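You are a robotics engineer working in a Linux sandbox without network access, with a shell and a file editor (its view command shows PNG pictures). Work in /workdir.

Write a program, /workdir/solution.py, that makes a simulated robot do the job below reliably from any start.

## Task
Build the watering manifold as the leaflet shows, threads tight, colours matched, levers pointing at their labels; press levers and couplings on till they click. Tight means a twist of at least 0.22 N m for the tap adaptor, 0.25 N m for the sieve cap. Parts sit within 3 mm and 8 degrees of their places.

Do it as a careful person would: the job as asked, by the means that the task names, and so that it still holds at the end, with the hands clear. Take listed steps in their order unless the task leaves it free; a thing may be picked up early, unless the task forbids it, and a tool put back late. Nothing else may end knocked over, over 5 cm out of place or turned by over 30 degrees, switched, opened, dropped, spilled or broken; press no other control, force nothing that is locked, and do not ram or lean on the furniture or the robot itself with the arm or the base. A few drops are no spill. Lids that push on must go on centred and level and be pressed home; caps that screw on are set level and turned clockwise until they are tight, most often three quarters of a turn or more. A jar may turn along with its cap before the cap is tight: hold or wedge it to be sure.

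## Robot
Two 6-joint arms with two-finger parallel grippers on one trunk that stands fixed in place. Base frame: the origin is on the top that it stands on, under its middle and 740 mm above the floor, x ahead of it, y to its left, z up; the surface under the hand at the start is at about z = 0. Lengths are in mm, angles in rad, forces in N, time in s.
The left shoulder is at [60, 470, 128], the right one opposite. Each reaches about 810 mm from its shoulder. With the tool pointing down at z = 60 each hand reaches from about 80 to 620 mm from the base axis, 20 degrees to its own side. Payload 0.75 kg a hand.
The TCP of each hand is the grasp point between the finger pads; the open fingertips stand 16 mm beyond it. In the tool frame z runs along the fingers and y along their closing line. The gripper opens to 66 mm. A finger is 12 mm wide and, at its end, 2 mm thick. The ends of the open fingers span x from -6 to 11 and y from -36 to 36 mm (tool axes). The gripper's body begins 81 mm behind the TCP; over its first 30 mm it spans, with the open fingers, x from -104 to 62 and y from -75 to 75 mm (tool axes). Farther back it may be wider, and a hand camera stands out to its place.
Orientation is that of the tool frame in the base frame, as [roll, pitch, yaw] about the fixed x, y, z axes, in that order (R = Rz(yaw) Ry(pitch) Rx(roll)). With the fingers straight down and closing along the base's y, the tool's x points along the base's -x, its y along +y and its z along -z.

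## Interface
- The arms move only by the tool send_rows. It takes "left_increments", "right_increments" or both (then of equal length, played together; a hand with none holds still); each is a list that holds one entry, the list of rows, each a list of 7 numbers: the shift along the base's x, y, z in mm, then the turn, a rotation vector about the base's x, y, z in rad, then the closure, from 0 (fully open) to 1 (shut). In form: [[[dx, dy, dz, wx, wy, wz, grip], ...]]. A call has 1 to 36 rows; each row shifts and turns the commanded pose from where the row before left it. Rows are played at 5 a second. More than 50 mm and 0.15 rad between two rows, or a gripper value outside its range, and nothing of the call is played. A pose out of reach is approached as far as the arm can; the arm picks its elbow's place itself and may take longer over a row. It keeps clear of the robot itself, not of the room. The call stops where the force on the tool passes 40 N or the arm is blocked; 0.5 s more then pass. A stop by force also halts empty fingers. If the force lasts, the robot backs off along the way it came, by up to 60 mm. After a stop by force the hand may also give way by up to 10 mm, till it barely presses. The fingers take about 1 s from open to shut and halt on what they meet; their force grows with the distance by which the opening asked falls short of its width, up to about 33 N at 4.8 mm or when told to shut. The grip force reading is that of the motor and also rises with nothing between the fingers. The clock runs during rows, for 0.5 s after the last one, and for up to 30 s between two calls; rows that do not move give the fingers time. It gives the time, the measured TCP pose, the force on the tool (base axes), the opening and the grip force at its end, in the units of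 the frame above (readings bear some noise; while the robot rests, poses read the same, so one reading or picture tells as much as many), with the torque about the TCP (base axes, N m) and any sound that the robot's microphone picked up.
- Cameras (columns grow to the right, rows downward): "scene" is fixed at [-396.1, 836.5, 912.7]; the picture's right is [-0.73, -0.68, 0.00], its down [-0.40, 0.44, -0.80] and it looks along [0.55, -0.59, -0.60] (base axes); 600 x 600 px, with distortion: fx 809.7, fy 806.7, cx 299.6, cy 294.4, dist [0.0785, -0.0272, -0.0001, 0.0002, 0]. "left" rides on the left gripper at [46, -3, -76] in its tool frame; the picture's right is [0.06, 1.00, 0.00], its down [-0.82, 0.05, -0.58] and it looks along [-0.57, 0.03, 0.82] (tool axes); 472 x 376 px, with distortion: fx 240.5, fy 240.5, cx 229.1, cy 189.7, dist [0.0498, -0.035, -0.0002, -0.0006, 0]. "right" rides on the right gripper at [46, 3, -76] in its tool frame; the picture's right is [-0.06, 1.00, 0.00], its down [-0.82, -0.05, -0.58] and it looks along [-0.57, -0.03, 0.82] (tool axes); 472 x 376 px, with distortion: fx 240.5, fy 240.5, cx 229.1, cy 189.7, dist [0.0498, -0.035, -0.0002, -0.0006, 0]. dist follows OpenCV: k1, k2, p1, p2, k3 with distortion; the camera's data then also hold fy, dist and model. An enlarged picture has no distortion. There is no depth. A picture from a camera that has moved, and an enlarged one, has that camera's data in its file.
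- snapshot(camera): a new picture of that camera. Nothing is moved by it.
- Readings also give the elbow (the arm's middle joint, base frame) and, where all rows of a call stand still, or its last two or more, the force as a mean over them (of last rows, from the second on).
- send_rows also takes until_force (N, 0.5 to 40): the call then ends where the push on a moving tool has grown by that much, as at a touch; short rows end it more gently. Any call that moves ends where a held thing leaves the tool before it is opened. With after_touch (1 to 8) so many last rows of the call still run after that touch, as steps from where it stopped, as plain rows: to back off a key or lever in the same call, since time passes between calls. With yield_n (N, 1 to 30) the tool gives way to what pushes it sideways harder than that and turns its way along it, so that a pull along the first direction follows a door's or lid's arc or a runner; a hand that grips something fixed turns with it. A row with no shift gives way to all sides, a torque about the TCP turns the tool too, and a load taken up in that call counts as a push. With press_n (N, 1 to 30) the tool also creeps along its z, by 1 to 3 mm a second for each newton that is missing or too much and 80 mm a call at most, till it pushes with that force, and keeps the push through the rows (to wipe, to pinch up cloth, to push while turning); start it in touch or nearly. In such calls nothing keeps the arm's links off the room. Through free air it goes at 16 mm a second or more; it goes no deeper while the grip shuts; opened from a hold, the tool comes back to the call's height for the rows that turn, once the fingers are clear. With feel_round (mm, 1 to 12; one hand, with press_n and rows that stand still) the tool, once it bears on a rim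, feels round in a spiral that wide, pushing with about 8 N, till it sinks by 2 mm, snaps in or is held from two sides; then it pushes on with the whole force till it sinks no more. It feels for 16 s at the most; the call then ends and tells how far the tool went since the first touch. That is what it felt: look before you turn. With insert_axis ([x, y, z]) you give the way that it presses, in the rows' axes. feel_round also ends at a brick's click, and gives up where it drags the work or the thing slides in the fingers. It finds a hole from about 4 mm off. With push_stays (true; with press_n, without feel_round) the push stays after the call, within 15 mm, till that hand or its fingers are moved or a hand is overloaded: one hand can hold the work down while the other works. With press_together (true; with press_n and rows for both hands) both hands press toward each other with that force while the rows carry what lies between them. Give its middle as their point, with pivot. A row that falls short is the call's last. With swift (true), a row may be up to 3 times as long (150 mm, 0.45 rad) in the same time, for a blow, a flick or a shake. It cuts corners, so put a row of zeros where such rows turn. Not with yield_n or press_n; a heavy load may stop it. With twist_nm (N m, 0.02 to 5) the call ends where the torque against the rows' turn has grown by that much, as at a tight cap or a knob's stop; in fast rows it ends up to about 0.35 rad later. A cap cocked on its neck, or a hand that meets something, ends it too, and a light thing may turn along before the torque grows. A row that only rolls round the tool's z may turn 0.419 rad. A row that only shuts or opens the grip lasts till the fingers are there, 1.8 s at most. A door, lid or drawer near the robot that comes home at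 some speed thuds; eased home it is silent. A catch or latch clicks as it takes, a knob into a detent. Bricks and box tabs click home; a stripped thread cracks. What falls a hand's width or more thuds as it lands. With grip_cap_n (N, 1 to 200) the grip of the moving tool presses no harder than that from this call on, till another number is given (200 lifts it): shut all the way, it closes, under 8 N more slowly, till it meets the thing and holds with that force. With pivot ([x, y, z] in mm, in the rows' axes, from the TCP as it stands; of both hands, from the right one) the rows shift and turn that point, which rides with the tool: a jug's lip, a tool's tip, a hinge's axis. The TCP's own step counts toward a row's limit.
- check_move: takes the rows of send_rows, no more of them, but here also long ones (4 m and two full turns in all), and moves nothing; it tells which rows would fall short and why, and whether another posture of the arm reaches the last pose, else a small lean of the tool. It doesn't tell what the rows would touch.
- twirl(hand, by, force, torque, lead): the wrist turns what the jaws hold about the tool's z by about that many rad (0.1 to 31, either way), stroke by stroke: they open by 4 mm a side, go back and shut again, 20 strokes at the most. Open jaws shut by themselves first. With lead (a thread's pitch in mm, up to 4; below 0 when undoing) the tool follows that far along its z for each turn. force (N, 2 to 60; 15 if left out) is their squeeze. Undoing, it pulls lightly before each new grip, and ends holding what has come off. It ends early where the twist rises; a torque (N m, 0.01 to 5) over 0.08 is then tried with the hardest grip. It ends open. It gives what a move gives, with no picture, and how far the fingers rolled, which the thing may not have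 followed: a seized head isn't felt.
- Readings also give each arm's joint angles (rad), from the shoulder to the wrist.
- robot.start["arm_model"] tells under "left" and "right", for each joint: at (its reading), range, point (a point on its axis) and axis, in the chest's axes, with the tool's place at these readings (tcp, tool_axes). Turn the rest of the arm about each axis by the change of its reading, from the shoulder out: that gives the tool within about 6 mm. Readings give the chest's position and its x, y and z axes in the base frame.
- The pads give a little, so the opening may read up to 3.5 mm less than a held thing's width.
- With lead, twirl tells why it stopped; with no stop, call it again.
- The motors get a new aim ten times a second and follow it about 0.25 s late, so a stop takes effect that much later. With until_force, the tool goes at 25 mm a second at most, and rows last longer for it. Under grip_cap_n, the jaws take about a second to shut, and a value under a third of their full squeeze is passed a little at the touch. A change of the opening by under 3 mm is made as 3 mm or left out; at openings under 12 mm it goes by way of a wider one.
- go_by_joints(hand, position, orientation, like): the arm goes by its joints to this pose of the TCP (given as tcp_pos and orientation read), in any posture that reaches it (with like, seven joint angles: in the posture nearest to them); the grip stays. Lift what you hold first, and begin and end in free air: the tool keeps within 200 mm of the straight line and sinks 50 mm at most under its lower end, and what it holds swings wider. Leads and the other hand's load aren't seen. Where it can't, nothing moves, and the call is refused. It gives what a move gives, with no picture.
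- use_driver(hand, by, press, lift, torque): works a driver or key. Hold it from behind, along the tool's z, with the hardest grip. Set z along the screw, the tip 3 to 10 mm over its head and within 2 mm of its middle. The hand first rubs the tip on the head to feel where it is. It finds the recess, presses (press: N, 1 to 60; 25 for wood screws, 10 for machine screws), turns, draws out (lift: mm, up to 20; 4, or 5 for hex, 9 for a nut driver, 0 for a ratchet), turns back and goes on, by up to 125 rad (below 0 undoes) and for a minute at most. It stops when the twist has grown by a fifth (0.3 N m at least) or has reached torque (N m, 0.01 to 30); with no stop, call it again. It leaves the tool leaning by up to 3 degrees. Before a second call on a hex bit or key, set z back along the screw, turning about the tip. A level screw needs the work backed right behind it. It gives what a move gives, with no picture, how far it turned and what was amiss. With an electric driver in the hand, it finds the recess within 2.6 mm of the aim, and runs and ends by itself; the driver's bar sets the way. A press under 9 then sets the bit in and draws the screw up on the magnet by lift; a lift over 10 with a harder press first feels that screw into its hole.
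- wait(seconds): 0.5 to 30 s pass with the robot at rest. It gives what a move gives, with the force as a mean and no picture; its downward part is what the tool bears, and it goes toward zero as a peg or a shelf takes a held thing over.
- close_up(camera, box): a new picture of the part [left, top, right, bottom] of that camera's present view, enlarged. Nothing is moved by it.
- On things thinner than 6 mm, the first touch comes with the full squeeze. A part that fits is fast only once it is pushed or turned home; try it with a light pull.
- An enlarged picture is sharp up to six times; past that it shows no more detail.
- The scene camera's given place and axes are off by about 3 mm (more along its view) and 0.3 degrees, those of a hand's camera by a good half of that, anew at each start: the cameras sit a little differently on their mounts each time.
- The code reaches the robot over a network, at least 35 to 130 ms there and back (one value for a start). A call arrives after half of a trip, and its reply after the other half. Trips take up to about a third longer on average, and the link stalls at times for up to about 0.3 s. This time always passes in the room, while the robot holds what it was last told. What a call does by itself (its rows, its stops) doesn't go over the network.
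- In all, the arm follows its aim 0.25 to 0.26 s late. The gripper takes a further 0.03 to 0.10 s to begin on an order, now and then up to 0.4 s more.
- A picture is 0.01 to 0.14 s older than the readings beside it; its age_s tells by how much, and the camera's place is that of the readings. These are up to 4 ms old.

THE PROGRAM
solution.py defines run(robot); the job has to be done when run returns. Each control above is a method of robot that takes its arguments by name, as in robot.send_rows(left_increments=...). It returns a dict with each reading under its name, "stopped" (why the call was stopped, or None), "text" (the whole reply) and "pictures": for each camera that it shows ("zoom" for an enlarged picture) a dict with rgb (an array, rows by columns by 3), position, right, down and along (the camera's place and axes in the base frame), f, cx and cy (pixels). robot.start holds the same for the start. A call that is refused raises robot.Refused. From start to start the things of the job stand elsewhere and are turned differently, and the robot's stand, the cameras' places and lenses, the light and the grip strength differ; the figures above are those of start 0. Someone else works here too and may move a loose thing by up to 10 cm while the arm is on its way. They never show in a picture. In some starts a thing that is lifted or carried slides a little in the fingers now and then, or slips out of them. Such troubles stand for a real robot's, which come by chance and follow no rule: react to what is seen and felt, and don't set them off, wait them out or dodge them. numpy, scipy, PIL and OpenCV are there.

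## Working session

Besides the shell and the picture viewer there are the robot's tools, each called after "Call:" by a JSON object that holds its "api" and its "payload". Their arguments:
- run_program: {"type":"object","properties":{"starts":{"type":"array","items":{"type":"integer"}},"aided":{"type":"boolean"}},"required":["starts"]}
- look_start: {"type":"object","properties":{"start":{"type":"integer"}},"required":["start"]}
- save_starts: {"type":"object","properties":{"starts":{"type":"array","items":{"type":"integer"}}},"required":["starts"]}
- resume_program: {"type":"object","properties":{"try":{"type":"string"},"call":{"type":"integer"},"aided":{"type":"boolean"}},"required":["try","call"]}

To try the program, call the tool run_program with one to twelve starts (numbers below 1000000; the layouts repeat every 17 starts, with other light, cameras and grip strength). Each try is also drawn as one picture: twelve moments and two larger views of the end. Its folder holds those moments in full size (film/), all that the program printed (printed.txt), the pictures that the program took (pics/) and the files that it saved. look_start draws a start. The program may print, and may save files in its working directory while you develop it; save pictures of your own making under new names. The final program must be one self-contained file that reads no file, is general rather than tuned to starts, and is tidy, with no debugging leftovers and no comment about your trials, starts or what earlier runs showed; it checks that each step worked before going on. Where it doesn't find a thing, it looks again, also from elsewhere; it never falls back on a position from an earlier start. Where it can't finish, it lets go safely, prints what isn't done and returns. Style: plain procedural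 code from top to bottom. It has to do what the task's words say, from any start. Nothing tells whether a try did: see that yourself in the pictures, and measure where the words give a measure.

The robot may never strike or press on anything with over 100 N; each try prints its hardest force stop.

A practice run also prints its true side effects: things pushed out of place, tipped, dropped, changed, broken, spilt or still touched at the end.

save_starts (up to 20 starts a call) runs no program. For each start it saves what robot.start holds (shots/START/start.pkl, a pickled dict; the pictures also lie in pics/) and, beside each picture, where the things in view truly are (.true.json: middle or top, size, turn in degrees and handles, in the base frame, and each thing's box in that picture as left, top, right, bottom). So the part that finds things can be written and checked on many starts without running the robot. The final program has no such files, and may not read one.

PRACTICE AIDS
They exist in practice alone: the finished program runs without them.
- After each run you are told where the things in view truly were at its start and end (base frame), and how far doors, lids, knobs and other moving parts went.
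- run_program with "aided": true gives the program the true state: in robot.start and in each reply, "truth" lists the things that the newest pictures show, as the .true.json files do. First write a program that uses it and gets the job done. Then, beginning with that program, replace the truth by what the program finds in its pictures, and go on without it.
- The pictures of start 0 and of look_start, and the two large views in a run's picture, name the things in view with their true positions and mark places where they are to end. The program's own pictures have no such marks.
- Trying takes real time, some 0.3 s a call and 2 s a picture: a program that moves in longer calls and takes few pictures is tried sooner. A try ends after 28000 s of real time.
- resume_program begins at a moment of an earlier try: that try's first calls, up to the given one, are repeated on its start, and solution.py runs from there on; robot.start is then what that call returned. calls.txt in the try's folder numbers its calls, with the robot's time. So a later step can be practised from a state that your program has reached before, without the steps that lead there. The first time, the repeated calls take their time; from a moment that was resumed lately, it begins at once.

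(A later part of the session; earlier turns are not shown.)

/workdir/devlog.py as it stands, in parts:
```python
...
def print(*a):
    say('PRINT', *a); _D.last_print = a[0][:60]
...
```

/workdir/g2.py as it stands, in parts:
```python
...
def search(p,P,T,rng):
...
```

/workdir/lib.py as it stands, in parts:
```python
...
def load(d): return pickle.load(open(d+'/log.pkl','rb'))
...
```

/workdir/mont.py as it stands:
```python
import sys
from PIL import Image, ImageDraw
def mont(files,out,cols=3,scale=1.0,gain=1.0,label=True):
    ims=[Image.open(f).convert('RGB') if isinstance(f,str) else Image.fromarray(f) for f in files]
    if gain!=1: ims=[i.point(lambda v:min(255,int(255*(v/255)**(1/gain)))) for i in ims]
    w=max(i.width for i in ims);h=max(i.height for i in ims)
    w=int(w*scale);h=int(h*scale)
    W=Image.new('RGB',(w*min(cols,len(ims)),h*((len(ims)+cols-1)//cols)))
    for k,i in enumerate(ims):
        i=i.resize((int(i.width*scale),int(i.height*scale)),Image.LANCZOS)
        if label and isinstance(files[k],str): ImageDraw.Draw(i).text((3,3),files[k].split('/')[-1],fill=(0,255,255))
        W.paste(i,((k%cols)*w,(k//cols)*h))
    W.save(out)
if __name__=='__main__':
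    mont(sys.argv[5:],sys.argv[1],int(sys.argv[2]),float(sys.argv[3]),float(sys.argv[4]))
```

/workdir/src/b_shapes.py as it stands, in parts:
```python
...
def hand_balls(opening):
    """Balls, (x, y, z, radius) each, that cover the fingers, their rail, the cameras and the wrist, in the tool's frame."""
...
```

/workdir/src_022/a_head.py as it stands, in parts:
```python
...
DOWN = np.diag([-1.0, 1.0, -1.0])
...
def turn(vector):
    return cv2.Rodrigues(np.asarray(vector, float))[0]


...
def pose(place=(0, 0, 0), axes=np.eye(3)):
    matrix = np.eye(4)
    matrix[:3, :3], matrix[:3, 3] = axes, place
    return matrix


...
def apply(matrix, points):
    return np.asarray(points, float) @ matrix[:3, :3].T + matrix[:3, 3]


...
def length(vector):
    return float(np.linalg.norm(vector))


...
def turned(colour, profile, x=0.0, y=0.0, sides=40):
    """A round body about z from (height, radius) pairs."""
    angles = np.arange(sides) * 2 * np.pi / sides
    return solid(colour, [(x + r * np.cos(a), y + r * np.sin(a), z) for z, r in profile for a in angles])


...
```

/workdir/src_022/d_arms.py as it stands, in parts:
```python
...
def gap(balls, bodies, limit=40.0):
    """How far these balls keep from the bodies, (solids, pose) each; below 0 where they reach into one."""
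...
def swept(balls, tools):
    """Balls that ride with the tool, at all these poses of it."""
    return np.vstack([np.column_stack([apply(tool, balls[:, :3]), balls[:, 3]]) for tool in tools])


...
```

```bash
cd /workdir && cat src/c_vision.py && cat lib.py devlog.py m7.py a11.py
```

```text
# ---------------------------------------------------------------- pictures

def make_view(picture, lighting, wide):
    """A picture without distortion, with the camera's pose and the colour measures of its pixels.

    lighting gathers how bright and of what tint the wood of the table looks in this camera's wide views.
    """
    rgb = picture["rgb"].astype(np.float32)
    logs = np.log(cv2.GaussianBlur(rgb, (0, 0), 1.0) + 4)
    warm, cool = logs[..., 0] - logs[..., 1], logs[..., 2] - logs[..., 1]
    light = np.exp(logs).mean(2)
    wood = (warm > 0.13) & (warm < 0.36) & (cool > -0.33) & (cool < -0.13) & (light > 45)
    shown = [[float(np.median(measure[wood])) for measure in (light, warm, cool)]] if wood.mean() > 0.12 else []
    lighting += shown * wide
    level, *tint = np.median(lighting or [WOOD], axis=0).tolist()
    level = min(max(shown[0][0], 0.8 * level), 1.2 * level) if shown else level
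    excess = np.clip(np.subtract(tint, WOOD[1:]), -0.07, 0.07).astype(np.float32)
    axes = np.array([picture["right"], picture["down"], picture["along"]]).T
    return {"rgb": rgb, "light": light / level, "warm": warm - excess[0], "cool": cool - excess[1], "maps": {},
            "camera": pose(picture["position"], Rotation.from_matrix(axes).as_matrix()),
            "f": picture["f"], "centre": np.array([picture["cx"], picture["cy"]]),
            "size": np.array(rgb.shape[1::-1])}


def ramp(values, zero, one):
    return np.clip((values - zero) / (one - zero), 0, 1)


def likeness(view, colour):
    """How much each pixel looks like a material, from 0 to 1."""
    if colour not in view["maps"]:
        warm, cool, light = view["warm"], view["cool"], view["light"]
        strength, hue = np.hypot(warm, cool), np.degrees(np.arctan2(cool, warm))
        if colour in HUES:
            low, high, weak, strong = HUES[colour]
            result = ramp(hue, low - 5, low + 3) * ramp(hue, high + 5, high - 3) * ramp(strength, weak, strong)
        elif colour in SHADES:
            low, high = SHADES[colour]
            result = np.maximum(ramp(0.7 * (warm - cool), 0.28, 0.17) * ramp(strength, 0.42, 0.28),
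                                ramp(light, 0.36, 0.24) * ramp(strength, 0.7, 0.5))
            result *= ramp(light, 0.8 * low - 0.01, 1.15 * low) * ramp(light, 1.25 * high, 0.9 * high)
        elif colour == "mesh":
            result = ramp(light, 0.35, 0.55) * ramp(strength, 0.55, 0.4)
        elif colour == "bore":
            result = ramp(warm, 0.05, -0.1) * ramp(np.log(light), np.log(0.9), np.log(0.2))
        elif colour == "board":
            result = ramp(cool, -0.3, -0.4) * ramp(cool, -0.8, -0.65) * ramp(warm, 0.03, 0.13) * ramp(warm, 0.48, 0.38)
        else:
            result = ramp(0.7 * (warm - cool), 0.14, 0.25) * ramp(strength, 0.6, 0.48) * ramp(warm, 0.02, 0.1)
        view["maps"][colour] = result.astype(np.float32)
    return view["maps"][colour]


def project(view, points):
    local = apply(inverse(view["camera"]), points)
    return local[..., :2] / np.maximum(local[..., 2:], 1.0) * view["f"] + view["centre"]


def rays(view, pixels):
    flat = (np.asarray(pixels, float) - view["centre"]) / view["f"]
    return unit(np.concatenate([flat, np.ones_like(flat[..., :1])], -1)) @ view["camera"][:3, :3].T


def on_plane(view, pixels, height):
    eye, ways = view["camera"][:3, 3], rays(view, pixels)
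    return eye + ways * ((height - eye[2]) / np.minimum(ways[..., 2:], -1e-3))


def sample(image, pixels):
    pixels = np.asarray(pixels, np.float32).reshape(len(pixels), -1, 2)
    return cv2.remap(image, pixels[..., 0], pixels[..., 1], cv2.INTER_LINEAR, borderMode=cv2.BORDER_REPLICATE)


def cast(view, pixels, bodies):
    """The first solid of the bodies, (solids, pose) each, behind each pixel: its number (or -1) and distance."""
    ways = rays(view, pixels)
    first, depth, number = np.full(len(ways), -1), np.full(len(ways), 1e6), -1
    for solids, place in bodies:
        eye, local = apply(inverse(place), view["camera"][:3, 3]), ways @ place[:3, :3]
        for part in solids:
            number += 1
            toward = part["middle"] - eye
            near = np.flatnonzero(toward @ toward - np.maximum(local @ toward, 0) ** 2 < part["radius"] ** 2)
            if len(near):
                normals = part["planes"][:, :3]
                slopes = local[near] @ normals.T
                steps = -(normals @ eye + part["planes"][:, 3]) / np.where(abs(slopes) < 1e-9, 1e-9, slopes)
                enter = np.where(slopes <= -1e-9, steps, 0).max(1)
                hit = (enter < np.where(slopes > -1e-9, steps, 1e6).min(1)) & (enter < depth[near])
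                first[near[hit]], depth[near[hit]] = number, enter[hit]
    return first, depth


def outline(view, solids, place, others, spacing=6.0):
    """Points on those outlines of a body's solids that should show as a change of colour."""
    points, normals, owners = [], [], []
    eye, ahead = view["camera"][:3, 3], view["camera"][:3, 2]
    for number, part in enumerate(solids):
        corners = apply(place, part["points"])
        corners = corners[(corners - eye) @ ahead > 12]
        if part["colour"] in ("unknown", "mesh") or len(corners) < 4:
            continue
        flat = project(view, corners)
        if (flat.max(0) < 0).any() or (flat.min(0) > view["size"]).any():
            continue
        ring = cv2.convexHull(flat.astype(np.float32), returnPoints=False)[:, 0]
        ring = np.append(ring, ring[0])
        sides = np.diff(flat[ring], axis=0)
        along = np.append(0, np.cumsum(np.linalg.norm(sides, axis=1)))
        count = int(np.clip(along[-1] / spacing, 8, 160))
        where = np.interp((np.arange(count) + 0.5) * along[-1] / count, along, np.arange(len(ring)))
        side = np.minimum(where.astype(int), len(sides) - 1)
        share = (where - side)[:, None]
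        points.append(corners[ring[side]] * (1 - share) + corners[ring[side + 1]] * share)
        normals.append(unit(sides[side] @ [[0, -1], [1, 0]]))
        owners.append(np.full(count, number))
    if not points:
        return np.zeros((0, 3)), np.zeros((0, 2)), np.zeros(0, str), np.zeros(0, int)
    points, normals, owners = np.vstack(points), np.vstack(normals), np.concatenate(owners)
    pixels = project(view, points)
    keep = ((pixels > 5) & (pixels < view["size"] - 6)).all(1)
    points, normals, owners, pixels = points[keep], normals[keep], owners[keep], pixels[keep]
    bodies = [(solids, place)] + list(others)
    colours = np.array([part["colour"] for body in bodies for part in body[0]] + ["wood"])
    first, depth = cast(view, np.vstack([pixels + step * normals for step in (-0.7, -2.5, 0.7, 3.0)]), bodies)
    first, depth = first.reshape(4, -1), depth.reshape(4, -1)
    own = colours[owners]
    keep = (first[0] == owners) & (colours[first[1]] == own)
    for outside in (2, 3):
        keep &= (colours[first[outside]] != own) & (colours[first[outside]] != "unknown")
    keep &= depth[2] > np.linalg.norm(points - eye, axis=1) - 2.5
    return points[keep], normals[keep], own[keep], owners[keep]


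def edge_scores(view, pixels, normals, colours, offsets, gap=2.0):
    """How plainly each outline point's colour ends there, with the point moved by each of its offsets."""
    scores = np.zeros(offsets.shape[:2], np.float32)
    for colour in np.unique(colours):
        rows = colours == colour
        image = likeness(view, colour)
        if gap > 2:
            image = cv2.GaussianBlur(image, (0, 0), gap / 2)
        spots, step = pixels[rows, None] + offsets[rows], gap * normals[rows, None]
        scores[rows] = (sample(image, spots - step) - sample(image, spots + step)) * (2.0 if colour == "bore" else 1.0)
    return scores


def best_shift(view, points, normals, colours, reach, finest=1.0):
    """The shift of an outline in the picture that suits it best, and how well it then suits."""
    pixels, shift, score = project(view, points), np.zeros(2), 0.0
    while True:
        step = max(reach / 8, finest)
        grid = shift + step * np.mgrid[-8:9, -8:9].reshape(2, -1).T
        scores = edge_scores(view, pixels, normals, colours, np.broadcast_to(grid, (len(pixels), len(grid), 2)),
                             max(2.0, step)).mean(0)
        shift, score = grid[scores.argmax()], scores.max()
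        if step == finest:
            return shift, score
        reach = 1.5 * step


def find_edges(view, pixels, normals, colours, reach):
    """How far outward each outline point lies from the picture's edge, and whether it has one."""
    steps = np.arange(-reach, reach + 0.1, 0.5)
    scores = edge_scores(view, pixels, normals, colours, normals[:, None] * steps[None, :, None])
    scores = cv2.blur(scores, (3, 1))
    best = (scores * (1 - 0.35 * (steps / reach) ** 2)).argmax(1)
    offsets, strength = steps[best], scores[np.arange(len(best)), best]
    across = np.arange(-3.5, 3.6, 0.5)
    for _ in range(2):
        line = pixels[:, None] + normals[:, None] * (offsets[:, None] + across)[..., None]
        profile = sum(sample(view["rgb"], line + k * (normals @ [[0, 1], [-1, 0]])[:, None]) for k in (-2, -1, 0, 1, 2)) / 5
        inside, outside = profile[:, :3].mean(1), profile[:, -3:].mean(1)
        change = inside - outside
        share = ((profile[:, 3:-3] - outside[:, None]) * change[:, None]).sum(2) / ((change ** 2).sum(1)[:, None] + 1)
        offsets = offsets + np.clip(np.clip(share, -0.2, 1.2).sum(1) * 0.5 - 2.25, -1.5, 1.5)
    return offsets, (strength > 0.25) & (np.linalg.norm(change, axis=1) > 9)


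def fit(view, solids, start, others, spread, about=None, reach=6.0):
    """Moves a body from its expected pose till its outline lies on the picture's edges.

    spread tells how far it may shift along and turn about the axes of the pose `about`, and reach how far
    off it may be in the picture. Returns the pose, the share of the outline that was met, and what the
    picture tells of the six freedoms (an information matrix).
    """
    about = start if about is None else about
    spread, state = np.maximum(spread, 1e-5), np.zeros(6)
    place, share, information = start, 0.0, np.zeros((6, 6))
    for span in [reach] * (reach > 6) + [wide for wide in (14.0, 9.0) if wide < reach] + [6.0, 4.0, 3.0, 2.0]:
        whole = span == reach > 6
        points, normals, colours, _ = outline(view, solids, place, others)
        if len(points) < 12:
            return place, 0.0, np.zeros((6, 6))
        pixels, local = project(view, points), apply(inverse(place), points)
        if whole:
            offsets, found = normals @ best_shift(view, points, normals, colours, span)[0], np.ones(len(points), bool)
        else:
            offsets, found = find_edges(view, pixels, normals, colours, span)
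        goal = (pixels * normals).sum(1) + offsets
        for _ in range(5):
            def misses(values):
                moved = about @ pose(values[:3], turn(values[3:])) @ inverse(about) @ start
                return (project(view, apply(moved, local)) * normals).sum(1) - goal
            miss = misses(state)
            slopes = np.array([misses(state + step) - miss for step in np.eye(6) * 1e-4]).T / 1e-4
            weights = found / (1 + (miss / (span / 3.5)) ** 2) ** 2 * 3 / min(span, 12) ** 2
            information = slopes.T @ (slopes * weights[:, None])
            state = state - np.linalg.solve(information + np.diag(spread ** -2.0),
                                            slopes.T @ (weights * miss) + state / spread ** 2)
        place = about @ pose(state[:3], turn(state[3:])) @ inverse(about) @ start
        share = float((found & (abs(misses(state)) < 1.5)).mean())
    return place, share, information

import glob,os,pickle
for _f in sorted(glob.glob('/workdir/src/*.py')): exec(compile(open(_f).read(),_f,'exec'))
np.set_printoptions(precision=3,suppress=True,linewidth=170)
from mont import mont
if os.path.exists('v/m1.png'): os.remove('v/m1.png')
def load(d): return pickle.load(open(d+'/log.pkl','rb'))
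def show(view,items,sc=1):
    im=np.clip(view['rgb'],0,255).astype(np.uint8).copy()
    if sc!=1: im=cv2.resize(im,None,fx=sc,fy=sc,interpolation=cv2.INTER_CUBIC)
    for P,col in items:
        if len(P)==0: continue
        for u in (project(view,P)+.5)*sc-.5:
            if abs(u).max()<4000: cv2.circle(im,(int(u[0]*8),int(u[1]*8)),7,col,-1,cv2.LINE_AA,3)
    return im
def devload(d): return pickle.load(open(d+'/dev.pkl','rb'))
def fat(bodies): return [(BOARD+[solid(*x) for x in k[1]] if k[0]=='board+' else (BOARD if k=='board' else SHAPES[k]) if not isinstance(k,list) else [solid(*x) for x in k],p) for k,p in bodies]
def getview(d,log,n):
    p=dict(log[n][2]['pictures']['zoom']);t=log[n][3];p['rgb']=cv2.imread(picfile(d,log,n))[:,:,::-1].copy()
    v=make_view(p,[t['lighting']] if 'lighting' in t else lighting_of(d,log,t['name']),False);v.update(camera=t['camera'],hand=fat(t['hand']),eye=t['eye'],name=t['name'],n=n,bodies=fat(t['bodies']));return v
def drawfit(v,solids,place,others,im=None,text=''):
    P,N,C,O=outline(v,solids,place,others)
    ok=np.zeros(len(P),bool)
    if len(P): off,ok=find_edges(v,project(v,P),N,C,2.);ok&=abs(off)<1.5
    im=show(v if im is None else {**v,'rgb':im},[(P[ok],(0,255,0)),(P[~ok],(255,0,255))])
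    if text: cv2.putText(im,text,(3,14),0,.5,(0,255,255),1)
    return im
def drawcover(v,im,bodies,col=(0,255,255)):
    cs,_=cv2.findContours(cover(v,bodies).astype(np.uint8),cv2.RETR_LIST,cv2.CHAIN_APPROX_NONE);cv2.drawContours(im,cs,-1,col,1);return im
import json,re
def truths(s):
    out=[]
    for f in glob.glob(f'/workdir/shots/{s%17}/pics/*.true.json'):
        for t in json.load(open(f))['things']:
            if not any(length(np.array(t['centre'])-o['centre'])<5 for o in out): out.append(t)
    return out
def cmp_parts(d):
    s=int(d.split('start')[1]);D=devload(d);T=truths(s)
    for key,pl,f in D['job']['parts']:
        m=middle_of(SHAPES[key],pl);t=min(T,key=lambda t:length(m-t['centre']))
        print(key,m.round(1),t['name'],(m-t['centre']).round(1), 'yaw',round(np.degrees(heading(pl[:3,2] if key[0]=='coupling' else pl[:3,0]))),t['yaw'])
def sheet(d,pick,out='v/m1.png',cols=6,scale=.53):
    log=load(d);D=devload(d);ims=[]
    for k,n,spot,(key,pl,sc),t in [x for x in D['notes'] if x[0]=='identify']:
        if not pick(n,spot,key,sc): continue
        v=getview(d,log,n);tx=f'{n} {key and key[0]} {sc:.2f} {spot[:2].round()} {t:.1f}s'
        im=drawfit(v,SHAPES[key],pl,v['hand']+v['bodies'],text=tx) if key else drawfit(v,[],np.eye(4),[],text=tx)
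        ims.append(drawcover(v,im,v['hand']))
    mont(ims,out,cols,scale,1.2)

def picfile(d,log,n):
    if os.path.exists(f'{d}/p{n:04d}.jpg'): return f'{d}/p{n:04d}.jpg'
    F=sorted(glob.glob(d+'/pics/*_zoom.png'),key=lambda f:int(os.path.basename(f).split('_')[0]));K=[i for i,e in enumerate(log) if e[0]=='close_up']
    return F[len(F)-len(K)+K.index(n)]
def refine(make,g,names,cases,passes=3,prior=3.):
    """cases: dicts view, place, others, spread, about"""
    g=dict(g)
    for it in range(passes):
        S=make(g);D=[make({**g,n:g[n]+.05}) for n in names];A=np.eye(len(names))/prior**2;b=np.zeros(len(names));sh=[]
        for c in cases:
            v=c['view'];c['place'],s,_=fit(v,S,c['place'],c['others'],c['spread'],c.get('about'));sh.append(s);c['share']=s
            P,N,C,O=outline(v,S,c['place'],c['others'])
            if len(P)<12 or s<.3: continue
            u=project(v,P);off,ok=find_edges(v,u,N,C,4. if it<passes-1 else 3.)
            def sup(S,pl):
                r=np.zeros(len(P))
                for o in np.unique(O):
                    q=apply(pl,S[o]['points']);r[O==o]=(N[O==o]@project(v,q).T).max(1)
                return r
            r0=sup(S,c['place']);ok&=abs(r0-(u*N).sum(1))<.5
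            J=np.array([(sup(d,c['place'])-r0)/.05 for d in D]).T
            ab=c.get('about',c['place'])
            K=np.array([(sup(S,ab@pose(e[:3],turn(e[3:]))@inverse(ab)@c['place'])-r0)/1e-3 for e in np.eye(6)*1e-3]).T
            w=ok/(1+(off/1.5)**2)
            H=K.T@(K*w[:,None])+np.diag(np.maximum(c['spread'],1e-5)**-2.);JK=J.T@(K*w[:,None])
            A+=J.T@(J*w[:,None])-JK@np.linalg.solve(H,JK.T);b+=J.T@(w*off)-JK@np.linalg.solve(H,K.T@(w*off))
        d=np.linalg.solve(A,b)
        for n,e in zip(names,d): g[n]=round(float(g[n]+np.clip(e,-1.5,1.5)),2)
        print('share',np.mean(sh).round(3),'step',abs(d).max().round(2))
    return g
def fits(d,ns,out='v/m1.png',cols=4,scale=.8,gain=1.3):
    log=load(d);D=devload(d);ims=[]
    for n in ns:
        v=getview(d,log,n);F=[f for f in D['fits'] if f['n']==n];im=v['rgb'].astype(np.uint8)
        last={}
        for f in F: last[str(f['key'])[:30]]=f
        for f in last.values(): im=drawfit(v,fat([(f['key'],0)])[0][0],f['place'],fat(f['others']),im)
        cv2.putText(im,f"{n} "+' '.join('%.2f'%f['share'] for f in last.values()),(3,14),0,.5,(0,255,255),1)
        im=drawcover(v,im,v['hand'])
        ims.append(cv2.resize(im,(376,376)) if im.shape[0]==600 else im)
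    mont(ims,out,cols,scale,gain)
def restore(d,n=None):
    """job as at call n (default: the end)"""
    log=load(d);D=devload(d);n=len(log)-1 if n is None else n
    arms={h:SimpleNamespace(**a,load=None) for h,a in D['job']['arms'].items()}
    r=next(e[2] for e in log[n::-1] if 'left_tcp_pos' in e[2])
    for a in arms.values(): read(a,r)
    t=next(e[3] for e in log[n::-1] if e[3] and 'bodies' in e[3])
    names=list(D['job']['fixtures']);B=t['bodies'];F=fat(B[-len(names):])
    parts=[make_part(k,p,1.) for k,p in B[:-len(names)]]
    return SimpleNamespace(robot=SimpleNamespace(start=log[0][2]),arms=arms,fixtures=dict(zip(names,F)),parts=parts,needed=dict(COUNTS),lost=None,failed_grasps=[],setbacks=0,dice=np.random.default_rng(1),seat=None)
def explain(job,arm,goal):
    balls, bodies, start = hand_balls(max(arm.width, arm.opening)), bodies_of(job) + [arm.keep_out], tool_pose(arm)
    print('start',start[:3,3],arm.joints,'goal',goal[:3,3],joints_for(arm,goal),'ends gap',gap(swept(balls, [start]), bodies),gap(swept(balls, [goal]), bodies))
    for height, radius in [(h, r) for h in (110, 150, 190, 230) for r in (900, 480, 400, 320)] + [(320, 400)]:
        corners = swing(arm, start, goal, height, radius)
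        if not corners: print(height,radius,None);continue
        bad=[]
        print(height,radius,len(corners),round(gap(swept(balls, paced(corners, 18)), bodies, 25),1),bad[:1])

_LT={}
def lighting_of(d,log,name):
    if (d,name) not in _LT:
        L=[]
        for n,e in enumerate(log[:200]):
            if e[0]=='close_up' and e[1]['camera']==name and e[1]['box'][:2]==[0,0] and e[1]['box'][2]>470:
                p=dict(e[2]['pictures']['zoom']);p['rgb']=cv2.imread(picfile(d,log,n))[:,:,::-1].copy();make_view(p,L,True)
        _LT[d,name]=L
    return _LT[d,name]


# ---------------------------------------------------------------- DEV ONLY
import pickle as _pk, time as _tm, traceback as _tb
np.set_printoptions(precision=2, suppress=True, linewidth=200)
class _Log:
    def __init__(s, robot):
        s.r = robot; s.start = robot.start; s.Refused = robot.Refused; s.log = []; s.n = 0; s.time = 0; s.truth = robot.start.get('truth')
        s.log.append(('start', {}, s.strip(robot.start), None))
    def strip(s, r):
        o = {k: v for k, v in r.items() if k != 'pictures'}
        o['pictures'] = {c: {k: v for k, v in p.items() if k != 'rgb'} for c, p in r.get('pictures', {}).items()}
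        return o
    def __getattr__(s, name):
        def f(**kw):
            r = getattr(s.r, name)(**kw); s.n += 1; s.time = r.get('time', s.time); s.truth = r.get('truth', s.truth); s.last = r
            s.log.append((name, kw, s.strip(r), {}))
            for l in r['text'].split('\n'):
                if any(w in l for w in ('sound', 'heard', 'click', 'thud', 'crack', 'reach', 'stopped')) and l != 'heard: snap': say('   !!', l[:200])
            return r
        return f
_D = SimpleNamespace(L=None, fits=[], notes=[], job=None)
import builtins as _bi
def say(*a):
    with open('say.txt', 'a') as f: _bi.print('[%d %.0fs]' % (_D.L.n, _D.L.time), *a, file=f)
def print(*a):
    say('PRINT', *a); _D.last_print = a[0][:60]
def _slim(bodies):
    out = []
    for s, p in bodies:
        k = [k for k, v in list(SHAPES.items()) + [('board', BOARD)] if v is s]
        if len(s) >= len(BOARD) and s[0] is BOARD[0] and not k: out.append((('board+', [(x['colour'], x['points'][::1].astype(np.float32)) for x in s[len(BOARD):]]), p)); continue
        out.append((k[0] if k else [(x['colour'], x['points']) for x in s], p))
    return out
_picture = picture
def picture(job, camera, box=None):
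    v = _picture(job, camera, box); v['n'] = _D.L.n; _D.job = job
    _D.L.log[-1][3].update(camera=v['camera'], lighting=np.median(job.lighting[camera] or [WOOD], axis=0).tolist(), name=camera, hand=_slim(v['hand']), eye=v.get('eye'), bodies=_slim(bodies_of(job)))
    return v
_fit = fit
def fit(view, solids, start, others, spread, about=None, reach=6.0):
    r = _fit(view, solids, start, others, spread, about, reach)
    _D.fits.append(dict(n=view['n'], key=_slim([(solids, 0)])[0][0], start=start, others=_slim(others), spread=spread, about=about, reach=reach, place=r[0], share=r[1]))
    return r
_identify = identify
def identify(job, view, bodies, spot, keys, fallen, *a):
    t = _tm.process_time(); r = _identify(job, view, bodies, spot, keys, fallen, *a)
    _D.notes.append(('identify', view['n'], spot, r, _tm.process_time() - t)); return r
def _wrap(name, show):
    f = globals()[name]
    def g(*a, **k):
        t = _tm.process_time(); r = f(*a, **k); say(name, *show(r, *a, **k), *(['cpu %.0f' % (_tm.process_time() - t)] if _tm.process_time() - t > 5 else [])); return r
    globals()[name] = g
def _rel(job, arm):
    return (inverse(job.fixtures['board'][1]) @ held_pose(arm))[:3, 3]
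_wrap('prepare', lambda r, job: (missing(job), len(job.parts), sorted(job.fixtures)))
_wrap('choose', lambda r, job, seat: ('=====', seat.name, r.place[:3, 3], seat.leans))
for _n in ('plan_move', 'plan_rescue', 'plan_clearing'): _wrap(_n, lambda r, *a: (r[0].key, r[1].hand, r[3][:3, 3], 'tips', tips_left(r[3]), 'q', joints_for(r[1], r[3] @ r[2])) if r else ('none',))
_wrap('pick', lambda r, job, arm, part, grasp: (arm.hand, part.place[:3, 3], 'w', arm.width, 'q', arm.joints))
_wrap('look_in_hand', lambda r, job, arm: (' ', r, arm.load.in_hand[:3, 3], arm.load.in_hand[:3, 2], round(_D.fits[-1]['share'], 2)))
_wrap('sight_seat', lambda r, job, arm, seat, h: (' ', r[:3, 3] - seat_pose(job, seat)[:3, 3], round(_D.fits[-1]['share'], 2)))
_wrap('put_down', lambda r, job, arm, place: (place[:3, 3],))
_wrap('sink', lambda r, job, arm, goal, *a: ('  h %.1f' % (tool_pose(arm) - goal)[2, 3], _rel(job, arm) if arm.load else '', 'off', (tool_pose(arm) - goal)[:2, 3], arm.push))
_wrap('press_home', lambda r, job, arm, part: ([(e[2][arm.hand + '_ft_force'][2], e[2].get('heard')) if e[2].get('heard') else e[2][arm.hand + '_ft_force'][2] for e in _D.L.log[-9:-1] if e[0] == 'send_rows'],))
_wrap('comes_off', lambda r, job, arm: (r, arm.push))
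_wrap('grip_anew', lambda r, job, arm, home: (_rel(job, arm), arm.width))
_wrap('screw_tight', lambda r, job, arm, *a: (_rel(job, arm), [e[2][arm.hand + '_moment'][2] for e in _D.L.log[-8:] if e[0] == 'send_rows']))
_wrap('sight_seated', lambda r, job, arm, part, seat, *a: (seat.name, *((None,) if r is None else (r[:3, 3], turn_of(r))), round(_D.fits[-1]['share'], 2)))
_wrap('recover', lambda r, job: (missing(job),))
_note = note_part
def note_part(job, part):
    r = _note(job, part); key, place, score = part.key, part.place, part.score
    if r and job.seat: say('note_part', key, middle_of(SHAPES[key], place), 'up', place[2, :3], round(score, 2))
    return r
_run = globals().get('main') or run
def run(robot):
    _D.L = L = _Log(robot)
    try:
        _run(L)
    except Exception:
        say('CRASH', _tb.format_exc(limit=-6)); _bi.print('CRASH')
    finally:
        j = _D.job
        _pk.dump(L.log, open('log.pkl', 'wb'))
        _pk.dump(dict(fits=_D.fits, notes=_D.notes, job=j and dict(arms={h: {k: v for k, v in vars(a).items() if k != 'load'} for h, a in j.arms.items()}, fixtures={k: v[1] for k, v in j.fixtures.items()},
                 parts=[(p.key, p.place, p.score) for p in j.parts], sightings=j.sightings)), open('dev.pkl', 'wb'))
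        say('end; cpu %.0f' % _tm.process_time()); _bi.print(getattr(_D, 'last_print', ''))


# DEV: drops held parts on purpose, to practise finding them again
_T = SimpleNamespace(rng=None, cut=None, drops=0, last=-99)
_follow0 = follow
def follow(job, arm, path, touching=False):
    if arm.load and len(path) > 8 and job.setbacks < 2 and _T.rng.random() < _T.p[arm.load.kind]:
        cut = int(len(path) * _T.rng.uniform(0.15, 1.0))
        robot = job.robot
        def send_rows(**k):
            rows = list(k.values())[0][0]
            if len(rows) < 36:
                for row in range(max(len(rows) - 2, 0), len(rows)): rows[row] = rows[row][:6] + [1 - (arm.load.width + 14) / 66 if arm.load.width < 50 else 0.0]
            return robot.send_rows(**k)
        job.robot = SimpleNamespace(send_rows=send_rows)
        try: _follow0(job, arm, path[:cut + 1], touching)
        finally: job.robot = robot
        set_opening(job, arm, 66)
        say('DROP', arm.load.key, 'from', held_pose(arm)[:3, 3], 'board', (inverse(job.fixtures['board'][1]) @ held_pose(arm))[:3, 3])
        set_opening(job, arm, 0)
        raise Trouble('dropped')
    _follow0(job, arm, path, touching)
def _probe(robot):
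    arms = {hand: make_arm(robot, hand) for hand in HANDS}; res = []
    def rows_to(a, b, g): return np.append(b[:3, 3] - a[:3, 3], turn_of(b[:3, :3] @ a[:3, :3].T)).tolist() + [g]
    for hand, arm in arms.items():
        for az in (-2.2, -1.2, -0.7, -0.3, 0.3, 0.7, 1.2):
            az *= SIDE[hand]
            arm.aim = pose(arm.shoulder * [1, 1, 0] + turn(Z * az) @ (240 * X) + 200 * Z, turn(Z * az) @ DOWN)
            try: robot.go_by_joints(hand=hand, position=arm.aim[:3, 3].tolist(), orientation=Rotation.from_matrix(arm.aim[:3, :3]).as_euler('xyz').tolist())
            except robot.Refused: continue
            for z in (25, 55):
                for yaw in np.arange(-4, 5) * 0.35:
                    P = [pose(arm.shoulder * [1, 1, 0] + turn(Z * az) @ (r * X) + z * Z, turn(Z * (az + yaw)) @ DOWN) for r in np.arange(235, 95, -4)]
                    r = robot.r.check_move(**{hand + '_increments': [[rows_to(a, b, 0.25) for a, b in zip([arm.aim] + P, P)]]})
                    res.append(((hand, az, z, yaw), r['text']))
    _pk.dump(res, open('exp.pkl', 'wb'))
def main(robot):
    if abs(robot.start['left_tcp_pos'][1] - 102) < 0.2 and abs(robot.start['left_tcp_pos'][0] - 337.4) < 0.2: return _probe(robot)
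    _T.rng = np.random.default_rng(int(abs(robot.start['left_tcp_pos'][0]) * 10))
    _T.p = dict(sieve=0.7, cap=0.7, valve=0.3, adaptor=0.3, lever=0.4, coupling=0.25)
    arms = {hand: make_arm(robot, hand) for hand in HANDS}
    feet = {hand: (ARM_FOOT, pose(arm.shoulder * [1, 1, 0])) for hand, arm in arms.items()}
    job = SimpleNamespace(robot=robot, arms=arms, fixtures={"post": (POST, pose()), **feet}, parts=[], needed=dict(COUNTS),
                          sightings=[], lighting={}, seat=None, lost=None, clicked=False, failed_grasps=[], dice=np.random.default_rng(1))
    undone = []
    if persist(job, "looking round", prepare):
        for seat in list_seats(job):
            if any(u.spot[1] == seat.spot[1] and u.key[0] == 'adaptor' and seat.key[0] == 'coupling' for u in undone): continue
            if not persist(job, seat.name, install, seat):
                undone.append(seat); say('GIVE UP', seat.name); picture(job, 'scene')
                persist(job, "taking the hands away", finish); job.needed[seat.key] -= 1
    persist(job, "taking the hands away", finish)
    print("Not done: " + ", ".join(u.name for u in undone) if undone else "The manifold is built.")
import sys,glob,re
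for f in sorted(glob.glob(f'runs/{sys.argv[1]}_start*/say.txt')):
    out=[];cur=None
    for l in open(f):
        w=l.split()
        if len(w)<3: continue
        if w[2]=='DROP':
            cur=[w[0][1:],w[3][2:-2],'@'+','.join('%.0f'%float(x) for x in l.split('board')[1].strip(' []\n').split())];out.append(cur)
        elif cur is None: continue
        elif w[2]=='note_part': cur.append('[%s %s up%s %s]'%(w[3][2:5],','.join('%.0f'%float(x) for x in l.split('[')[2].split(']')[0].split()),'%.1f'%float(l.split('[')[3].split(']')[0].split()[2]),w[-1]))
        elif w[2]=='PRINT' and 'dropped' not in l:
            t=l.split(':',1)[-1].strip();t=re.sub(r'the (sieve|cap|valve|adaptor|lever|coupling) ','',t)[:26]
            if cur[-1].endswith(t): continue
            cur.append(w[0][1:]+':'+t)
        elif w[2]=='GIVE': cur.append('GIVEUP');cur=None
        elif w[2]=='sight_seated' and 'None' not in l: cur.append('OK');cur=None
        elif w[2]=='CRASH': cur.append('CRASH')
    print(f[5:16])
    for c in out: print('  ',' '.join(c)[:330])
```

```bash
cd /workdir && export OMP_NUM_THREADS=1 && time python3 p2.py 0 7
```

```text
7 [314.  59.   0.] [('cap', 'plain'), ('lever', 'orange')]
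   sieve [329. 601.] {'l': [0.0, -0.25, 0.25]} direct left 0.4s
   valve of the blue outlet [ -4. 323.] {'l': [0.0, -0.25, 0.25], 'r': [0.0, -0.25, 0.25]} direct left 0.9s
   valve of the orange outlet [101. 299.] {'l': [-0.25, 0.25], 'r': [0.0, -0.25, 0.25]} direct left 0.4s
   valve of the yellow outlet [298. 545.] {'l': [0.0, -0.25, 0.25], 'r': [-0.25, 0.25]} direct left 0.5s
   FAIL valve of the red outlet [145. 362.] {'l': [0.0, -0.25, 0.25]} left [400. 325.] 0 no way is clear to take the valve 2.8s
   adaptor of the blue outlet [100. 215.] {'l': [0.0], 'r': [0.0]} direct left 0.5s
   adaptor of the orange outlet [400. 325.] {'l': [0.0], 'r': [0.0]} direct left 0.4s
   adaptor of the yellow outlet [380. -13.] {'l': [0.0]} direct left 0.3s
   adaptor of the red outlet [188. 580.] {'l': [0.0]} left [400. 325.] 0 direct left 0.8s
   lever of the blue outlet [ 228. -254.] {'l': [0.0, -0.25, 0.25], 'r': [0.0, -0.25, 0.25]} direct right 0.1s
   lever of the yellow outlet [144. -93.] {'l': [0.0, -0.25, 0.25], 'r': [-0.25, 0.25]} direct left 0.1s
   lever of the red outlet [ 148. -259.] {'l': [0.0, -0.25, 0.25]} right [138. -25.] 0 direct left 0.4s
   coupling of the blue outlet [121.  36.] {'l': [0.0, -0.25, 0.25], 'r': [0.0, -0.25, 0.25]} left [145.  60.] 1 left [150.  75.] 0 direct left 2.5s
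   coupling of the orange outlet [  83. -146.] {'l': [-0.25, 0.25], 'r': [0.0, -0.25, 0.25]} right [100. -25.] 0 direct left 1.2s
   coupling of the yellow outlet [ 162. -335.] {'l': [0.0, -0.25, 0.25]} right [127. -25.] 1 left [100.  50.] 0 direct left 1.3s
   coupling of the red outlet [ 441. -207.] {'l': [0.0, -0.25, 0.25]} right [131.  16.] 1 left [150.  75.] 0 direct left 1.6s
   picks 26 14s
real	0m15.494s
user	0m14.909s
sys	0m0.184s
```

```bash
cd /workdir && ls -d runs/*start7 runs/*start24 2>/dev/null; for d in runs/*start7 runs/*start24; do echo $d; grep -n -E "pick|PRINT|!!|choose" $d/say.txt | head -24 | cut -c1-220; done
```

```text
runs/004_start7
runs/008_start7
runs/021_start24
runs/022_start7
runs/004_start7
runs/008_start7
runs/022_start7
2:[133 178s] choose ===== sieve [328.17 597.68  -0.11] {'left': [0.0, -0.25, 0.25]}
3:[144 191s] pick left [326.51 600.57   0.78] w 29.5 q [ 0.29 -0.1   2.34  0.34  0.78 -1.23]
6:[149 196s] PRINT sieve: dropped
9:[165 218s] choose ===== sieve [344.11 579.64  11.25] {'left': [0.0, -0.25, 0.25]}
11:[175 230s] pick left [343.37 577.99  17.02] w 28.9 q [0.11 0.16 2.21 0.6  1.01 0.9 ]
13:[178 236s]    !! heard: thud
15:[180 238s] PRINT sieve: dropped
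19:[200 264s] choose ===== sieve [120.25  81.64  13.97] {'left': [0.0, -0.25, 0.25]}
21:[207 274s] pick left [119.15  81.41  12.46] w 29.2 q [-1.13  0.12  2.37 -1.19  0.52 -1.2 ]
26:[228 299s] pick left [149.36 123.88  -1.08] w 29.6 q [-1.34  0.17  2.    0.04  0.98 -1.34]
34:[258 325s] choose ===== cap [376.37 385.56   0.49] {'left': [0.0]}
35:[267 336s] pick left [378.85 392.08   1.2 ] w 52.0 q [-0.25  0.14  2.14  0.03  0.86 -0.26]
38:[272 340s] PRINT cap: dropped
41:[279 347s] choose ===== cap [375.45 386.03   0.76] {'left': [0.0]}
42:[286 355s] pick left [375.48 387.5    1.25] w 52.4 q [-0.28  0.14  2.15  0.03  0.86 -0.53]
45:[291 360s] PRINT cap: dropped
48:[295 363s] choose ===== cap [402.08 467.27   2.69] {'left': [0.0]}
49:[305 374s] pick left [402.26 467.74   3.37] w 52.6 q [-0.03  0.17  2.08  0.03  0.89  0.76]
91:[375 423s] PRINT cap: the cap doesn't go onto its seat
96:[387 439s] choose ===== cap [400.14 299.87   0.  ] {'left': [0.0]}
97:[398 454s] pick left [401.13 300.28   2.72] w 52.7 q [-0.48  0.28  1.92  0.03  0.94  0.56]
139:[468 504s] PRINT cap: the cap doesn't go onto its seat
144:[479 518s] choose ===== cap [400.01 301.05   0.  ] {'left': [0.0]}
145:[489 528s] pick left [400.03 300.43   3.11] w 52.6 q [-0.48  0.27  1.93  0.03  0.94  1.09]
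runs/021_start24
2:[124 246s] choose ===== sieve [330.9  597.43   0.74] {'left': [0.0, -0.25, 0.25]}
3:[131 262s] pick left [328.86 601.21   1.08] w 29.3 q [0.27 0.03 2.2  0.33 0.99 1.15]
13:[164 299s] choose ===== cap [377.69 386.03   0.06] {'left': [0.0]}
14:[171 308s] pick left [379.66 392.35   1.32] w 51.9 q [-0.26  0.14  2.14  0.04  0.86 -0.26]
26:[289 467s] choose ===== valve of the blue outlet [143.89 360.03  -0.03] {'left': [0.0, -0.25, 0.25], 'right': [0.0, -0.25, 0.25]}
27:[297 481s] pick left [146.41 361.23   1.66] w 19.4 q [-0.89 -0.29  2.62  0.02  1.05 -0.09]
35:[319 505s] choose ===== valve of the orange outlet [ -3.49 320.97  -0.99] {'left': [0.0, -0.25, 0.25], 'right': [0.0, -0.25, 0.25]}
36:[328 519s] pick left [ -2.63 320.39   0.61] w 19.4 q [-1.89 -0.2   2.55 -0.04  1.04 -0.27]
44:[351 545s] choose ===== valve of the yellow outlet [100.46 297.6    0.04] {'left': [0.0, -0.25, 0.25], 'right': [-0.25, 0.25]}
45:[358 557s] pick left [101.95 297.57   1.09] w 19.4 q [-1.29 -0.15  2.5  -0.02  1.04 -0.2 ]
53:[379 580s] choose ===== valve of the red outlet [298.65 543.48  -0.21] {'left': [0.0, -0.25, 0.25]}
54:[386 591s] pick left [297.36 546.14   1.97] w 19.4 q [ 0.29 -0.11  2.42  0.04  0.83  0.29]
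62:[408 617s] choose ===== adaptor of the blue outlet [189.49 575.35   2.86] {'left': [0.0], 'right': [0.0]}
63:[413 626s]    !! left hand out of reach, approached as far as the arm can: row 2 (row 2: the arm would meet the robot's body; short by 10.0 mm and 0.0 rad)
64:[413 626s] PRINT adaptor of the blue outlet: the left arm stopped: out of reach
66:[416 630s] choose ===== adaptor of the blue outlet [ 97.96 212.35   2.48] {'left': [0.0], 'right': [0.0]}
67:[424 641s] pick left [100.56 213.97   1.12] w 35.7 q [-1.43 -0.05  2.39  0.05  0.8  -1.7 ]
79:[549 808s] choose ===== adaptor of the orange outlet [203.27 381.74   3.74] {'left': [0.0], 'right': [0.0]}
80:[558 822s] pick left [204.82 387.72   2.47] w 36.5 q [-0.54 -0.37  2.7   0.04  0.81  0.51]
92:[696 1005s] choose ===== adaptor of the yellow outlet [187.2 580.1   2.9] {'left': [0.0]}
93:[696 1005s] PRINT adaptor of the yellow outlet: no clear way for the left arm
95:[699 1010s] choose ===== adaptor of the yellow outlet [372.69 -18.96   1.81] {'left': [0.0]}
96:[699 1010s] PRINT adaptor of the yellow outlet: no clear way for the left arm
98:[702 1014s] choose ===== adaptor of the yellow outlet [187.2 580.1   2.9] {'left': [0.0]}
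grep: runs/008_start7/say.txt: No such file or directory
```

```bash
cd /workdir && export OMP_NUM_THREADS=1 && cat > k4.py <<'E'
from lib import *
R=pickle.load(open('runs/022_start0/exp.pkl','rb'))
print(R[0][1][:400]);print(R[4][1][:400])
rs=np.arange(235,95,-4)
out={}
for (hand,az,z,yaw),t in R:
    m=re.search(r'row (\d+)[^;]*robot',t)
    rows=[int(x) for x in re.findall(r'row (\d+): the arm would meet',t)]
    out.setdefault((z,round(yaw,2)),[]).append(rs[rows[0]-1] if rows else -1)
def lim(z,yaw,op,rad,h):
    K=[turned("unknown", [(0, rad), (h, rad)], sides=48)]
    for r in np.arange(235,95,-1):
        if gap(swept(hand_balls(op),[pose((r,0,z),turn(Z*yaw)@DOWN)]),[(K,pose())])<0: return r
for (z,yaw),v in out.items(): print(z,yaw,np.array(v),'| 49.5/131:',lim(z,yaw,49.5,131,90),'66/122',lim(z,yaw,66,122,90))
E
python3 k4.py
```

```text
left hand would fall short: row 17, 18, 19, 20, 21, 22, 23, 24, 25, 26, 27, 28, 29, 30, 31, 32, 33, 34, 35 (row 17: the arm would meet the robot's body; short by 7.0 mm and 0.0 rad; no clear posture reaches the last pose from here)
left hand would fall short: row 26, 27, 28, 29, 30, 31, 32, 33, 34, 35 (row 26: the arm would meet the robot's body; short by 5.0 mm and 0.0 rad; no clear posture reaches the last pose from here)
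25 -1.4 [171 167 175 171 175 175 159 171 163 175 175 171 175 163] | 49.5/131: 185 66/122 185
25 -1.05 [175 163 179 175 175 179 163 175 167 179 171 175 179 159] | 49.5/131: 183 66/122 181
25 -0.7 [159 155 167 167 159 171 163 167 163 167 155 171 163 155] | 49.5/131: 175 66/122 170
25 -0.35 [151 139 147 151 139 151 147 147 147 151 143 151 143 143] | 49.5/131: 163 66/122 154
25 0.0 [135 131 131 131 135 135 127 135 131 131 135 135 135 131] | 49.5/131: 149 66/122 137
25 0.35 [147 147 151 143 151 143 143 151 143 147 151 139 151 147] | 49.5/131: 163 66/122 154
25 0.7 [167 163 167 155 171 163 155 159 155 167 167 159 171 163] | 49.5/131: 175 66/122 170
25 1.05 [175 167 179 171 175 175 159 175 163 179 175 175 179 163] | 49.5/131: 183 66/122 181
25 1.4 [171 163 175 175 171 175 163 171 167 175 171 175 175 159] | 49.5/131: 185 66/122 185
55 -1.4 [167 159 167 163 167 167 155 167 155 167 167 167 171 155] | 49.5/131: 185 66/122 185
55 -1.05 [163 151 167 167 163 171 155 167 159 167 159 167 167 151] | 49.5/131: 183 66/122 181
55 -0.7 [155 147 151 155 147 159 151 155 151 155 147 159 151 147] | 49.5/131: 175 66/122 170
55 -0.35 [147 131 135 139 127 139 135 135 135 139 131 139 131 131] | 49.5/131: 163 66/122 154
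55 0.0 [131 119 123 123 123 123 119 131 119 123 123 123 123 119] | 49.5/131: 149 66/122 137
55 0.35 [135 135 139 131 139 131 131 147 131 135 139 127 139 135] | 49.5/131: 163 66/122 154
55 0.7 [155 151 155 143 159 151 147 155 147 151 155 147 159 151] | 49.5/131: 175 66/122 170
55 1.05 [167 159 167 159 167 167 151 163 151 167 167 163 171 159] | 49.5/131: 183 66/122 181
55 1.4 [167 155 167 167 167 171 155 167 159 171 163 167 171 155] | 49.5/131: 185 66/122 185
```

```bash
cd /workdir && export OMP_NUM_THREADS=1 && cat > k5.py <<'E'
from lib import *
import sys
K=[turned("unknown", [(0, 125), (90, 125)], sides=48)]
for d in sorted(glob.glob('runs/02[12]_start*')):
    if not os.path.exists(d+'/log.pkl'): continue
    try: log=load(d)
    except Exception: continue
    st=log[0][2]
    if 'arm_model' not in st: continue
    chest = pose(st["chest position"], np.transpose(st["chest axes"]))
    res=[]
    for n,e in enumerate(log):
        if e[0]!='send_rows': continue
        h=list(e[1])[0].split('_')[0];r=e[2]
        sh=apply(chest, st["arm_model"][h]["point"][1])
        T=pose(r[h+"_tcp_pos"],Rotation.from_euler("xyz", r[h+"_orientation"]).as_matrix())
        if length((T[:3,3]-sh)[:2])>200: continue
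        g=gap(swept(hand_balls(r[h+'_grip_width']),[T]),[(K,pose(sh*[1,1,0]))]);g66=gap(swept(hand_balls(66),[T]),[(K,pose(sh*[1,1,0]))])
        bad="robot's body" in r['text']
        if bad or g66<4: res.append((n,round(g,1),round(g66,1),r[h+'_grip_width'],round(T[2,3]),'BAD' if bad else ''))
    if res: print(d,*[' '.join(map(str,x))+';' for x in res[:30]])
E
python3 k5.py
```

```text
runs/021_start17 475 2.2 2.9 49.3 54 ; 477 1.9 2.6 49.3 30 ; 478 0.3 0.3 49.3 22 ; 479 0.0 0.0 36.1 22 ; 480 1.9 3.1 36.1 51 ;
runs/021_start19 1241 12.1 -0.6 24.0 30 ; 1242 8.9 -3.7 24.0 22 ; 1243 9.5 -4.3 10.8 22 ; 1244 11.8 -4.7 10.8 52 ; 1350 -2.5 -12.2 32.1 51 ; 1352 -1.7 -18.1 32.1 29 ; 1353 -1.7 -18.1 32.1 22 ; 1354 1.5 -18.4 19.2 21 ; 1355 4.5 -11.4 19.2 50 ;
runs/021_start20 1151 12.0 0.3 31.9 95 ; 1153 -5.7 -15.3 31.9 52 ; 1155 -6.9 -23.2 31.9 29 ; 1156 -7.2 -23.4 31.9 22 ; 1157 -1.4 -23.8 19.2 20 ; 1158 -2.1 -17.9 19.2 50 ;
runs/021_start21 564 -4.2 -5.1 49.2 54 ; 566 -4.9 -5.8 49.2 30 ; 567 -5.2 -6.1 49.2 22 ; 568 -5.3 -6.2 49.2 21 ; 569 -4.4 -5.3 49.2 24 ; 570 -2.3 -4.5 35.9 25 ; 571 -0.7 -3.1 35.5 55 ;
runs/021_start24 411 -3.1 -7.7 49.3 54 ; 413 -3.1 -7.6 49.3 46 BAD; 414 -3.3 -7.9 49.3 46 ; 415 -3.4 -8.0 49.3 46 ; 552 1.1 -1.6 49.6 50 ; 554 0.6 -2.2 49.6 27 ; 555 -1.3 -2.5 49.6 19 ; 556 -1.3 -2.8 49.6 19 ; 557 0.8 -1.9 49.6 22 ; 558 1.1 -2.0 36.5 23 ; 559 1.4 -3.6 36.5 52 ;
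runs/021_start30 126 13.7 2.9 43.1 58 ; 127 14.9 3.9 43.1 50 ; 128 21.3 3.6 29.7 49 ; 1045 3.8 2.5 31.9 22 ; 1046 3.9 2.4 31.9 22 ; 1047 4.7 3.7 31.9 24 ;
runs/021_start33 890 0.7 1.8 49.8 28 ; 891 -0.9 0.2 49.8 20 ; 892 -0.3 0.8 49.8 21 ; 893 0.0 1.1 49.8 21 ; 894 0.5 1.6 49.8 21 ; 895 0.5 1.9 36.1 21 ; 896 0.5 1.8 36.1 51 ;
runs/022_start1 1258 -1.6 0.8 49.6 53 ; 1260 -2.4 -0.1 49.6 30 ; 1261 -2.8 -0.7 49.6 22 ; 1262 -4.2 -1.0 35.9 22 ; 1263 -3.4 -0.2 35.9 53 ;
runs/022_start10 1833 8.9 -7.2 32.0 53 ; 1835 9.4 -7.1 32.0 29 ; 1836 1.4 -9.3 32.0 21 ; 1837 2.2 -9.2 32.0 22 ; 1838 2.2 -9.4 19.0 22 ; 1839 12.4 -10.8 19.0 49 ;
runs/022_start15 1480 4.7 1.2 49.3 54 ; 1482 3.4 -0.2 49.3 30 ; 1483 -1.3 -1.3 49.3 23 ; 1484 -1.5 -1.5 49.3 22 ; 1485 -1.6 -1.6 35.9 22 ; 1486 8.8 2.5 35.9 52 ;
runs/022_start3 1466 15.2 3.1 31.9 98 ; 1468 -5.2 -14.8 31.9 50 ; 1470 -6.3 -22.5 31.9 28 ; 1471 -7.1 -23.2 31.9 19 ; 1472 -7.7 -23.9 31.9 20 ; 1473 -7.0 -23.3 31.9 21 ; 1474 -0.3 -22.6 19.2 22 ; 1475 -1.7 -17.4 19.2 52 ;
runs/022_start7 983 -4.8 -9.1 49.3 52 ; 985 -5.0 -9.5 49.3 47 BAD; 986 -5.1 -9.5 49.3 47 ; 987 -5.1 -9.6 49.3 47 ; 988 7.8 3.1 49.3 91 ; 1029 -0.9 -0.9 49.2 21 ; 1030 -0.9 -0.9 49.2 21 ; 1031 -0.2 -0.2 49.2 22 ; 1032 -0.2 -0.2 36.0 22 ; 1177 -5.2 -7.2 49.9 53 ; 1179 -5.0 -9.3 49.9 40 BAD; 1180 -5.2 -9.5 49.9 40 ; 1181 -5.2 -9.4 49.9 40 ; 1182 3.7 2.3 49.9 83 ; 1329 2.4 -0.3 49.9 52 ; 1331 2.4 -0.4 49.9 30 ; 1332 0.1 -1.3 49.9 22 ; 1333 0.9 -0.7 49.9 23 ; 1334 1.0 -0.7 49.9 23 ; 1335 1.2 -1.4 49.9 23 ; 1336 1.0 -1.2 36.6 23 ; 1337 1.9 -3.2 36.6 53 ;
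```

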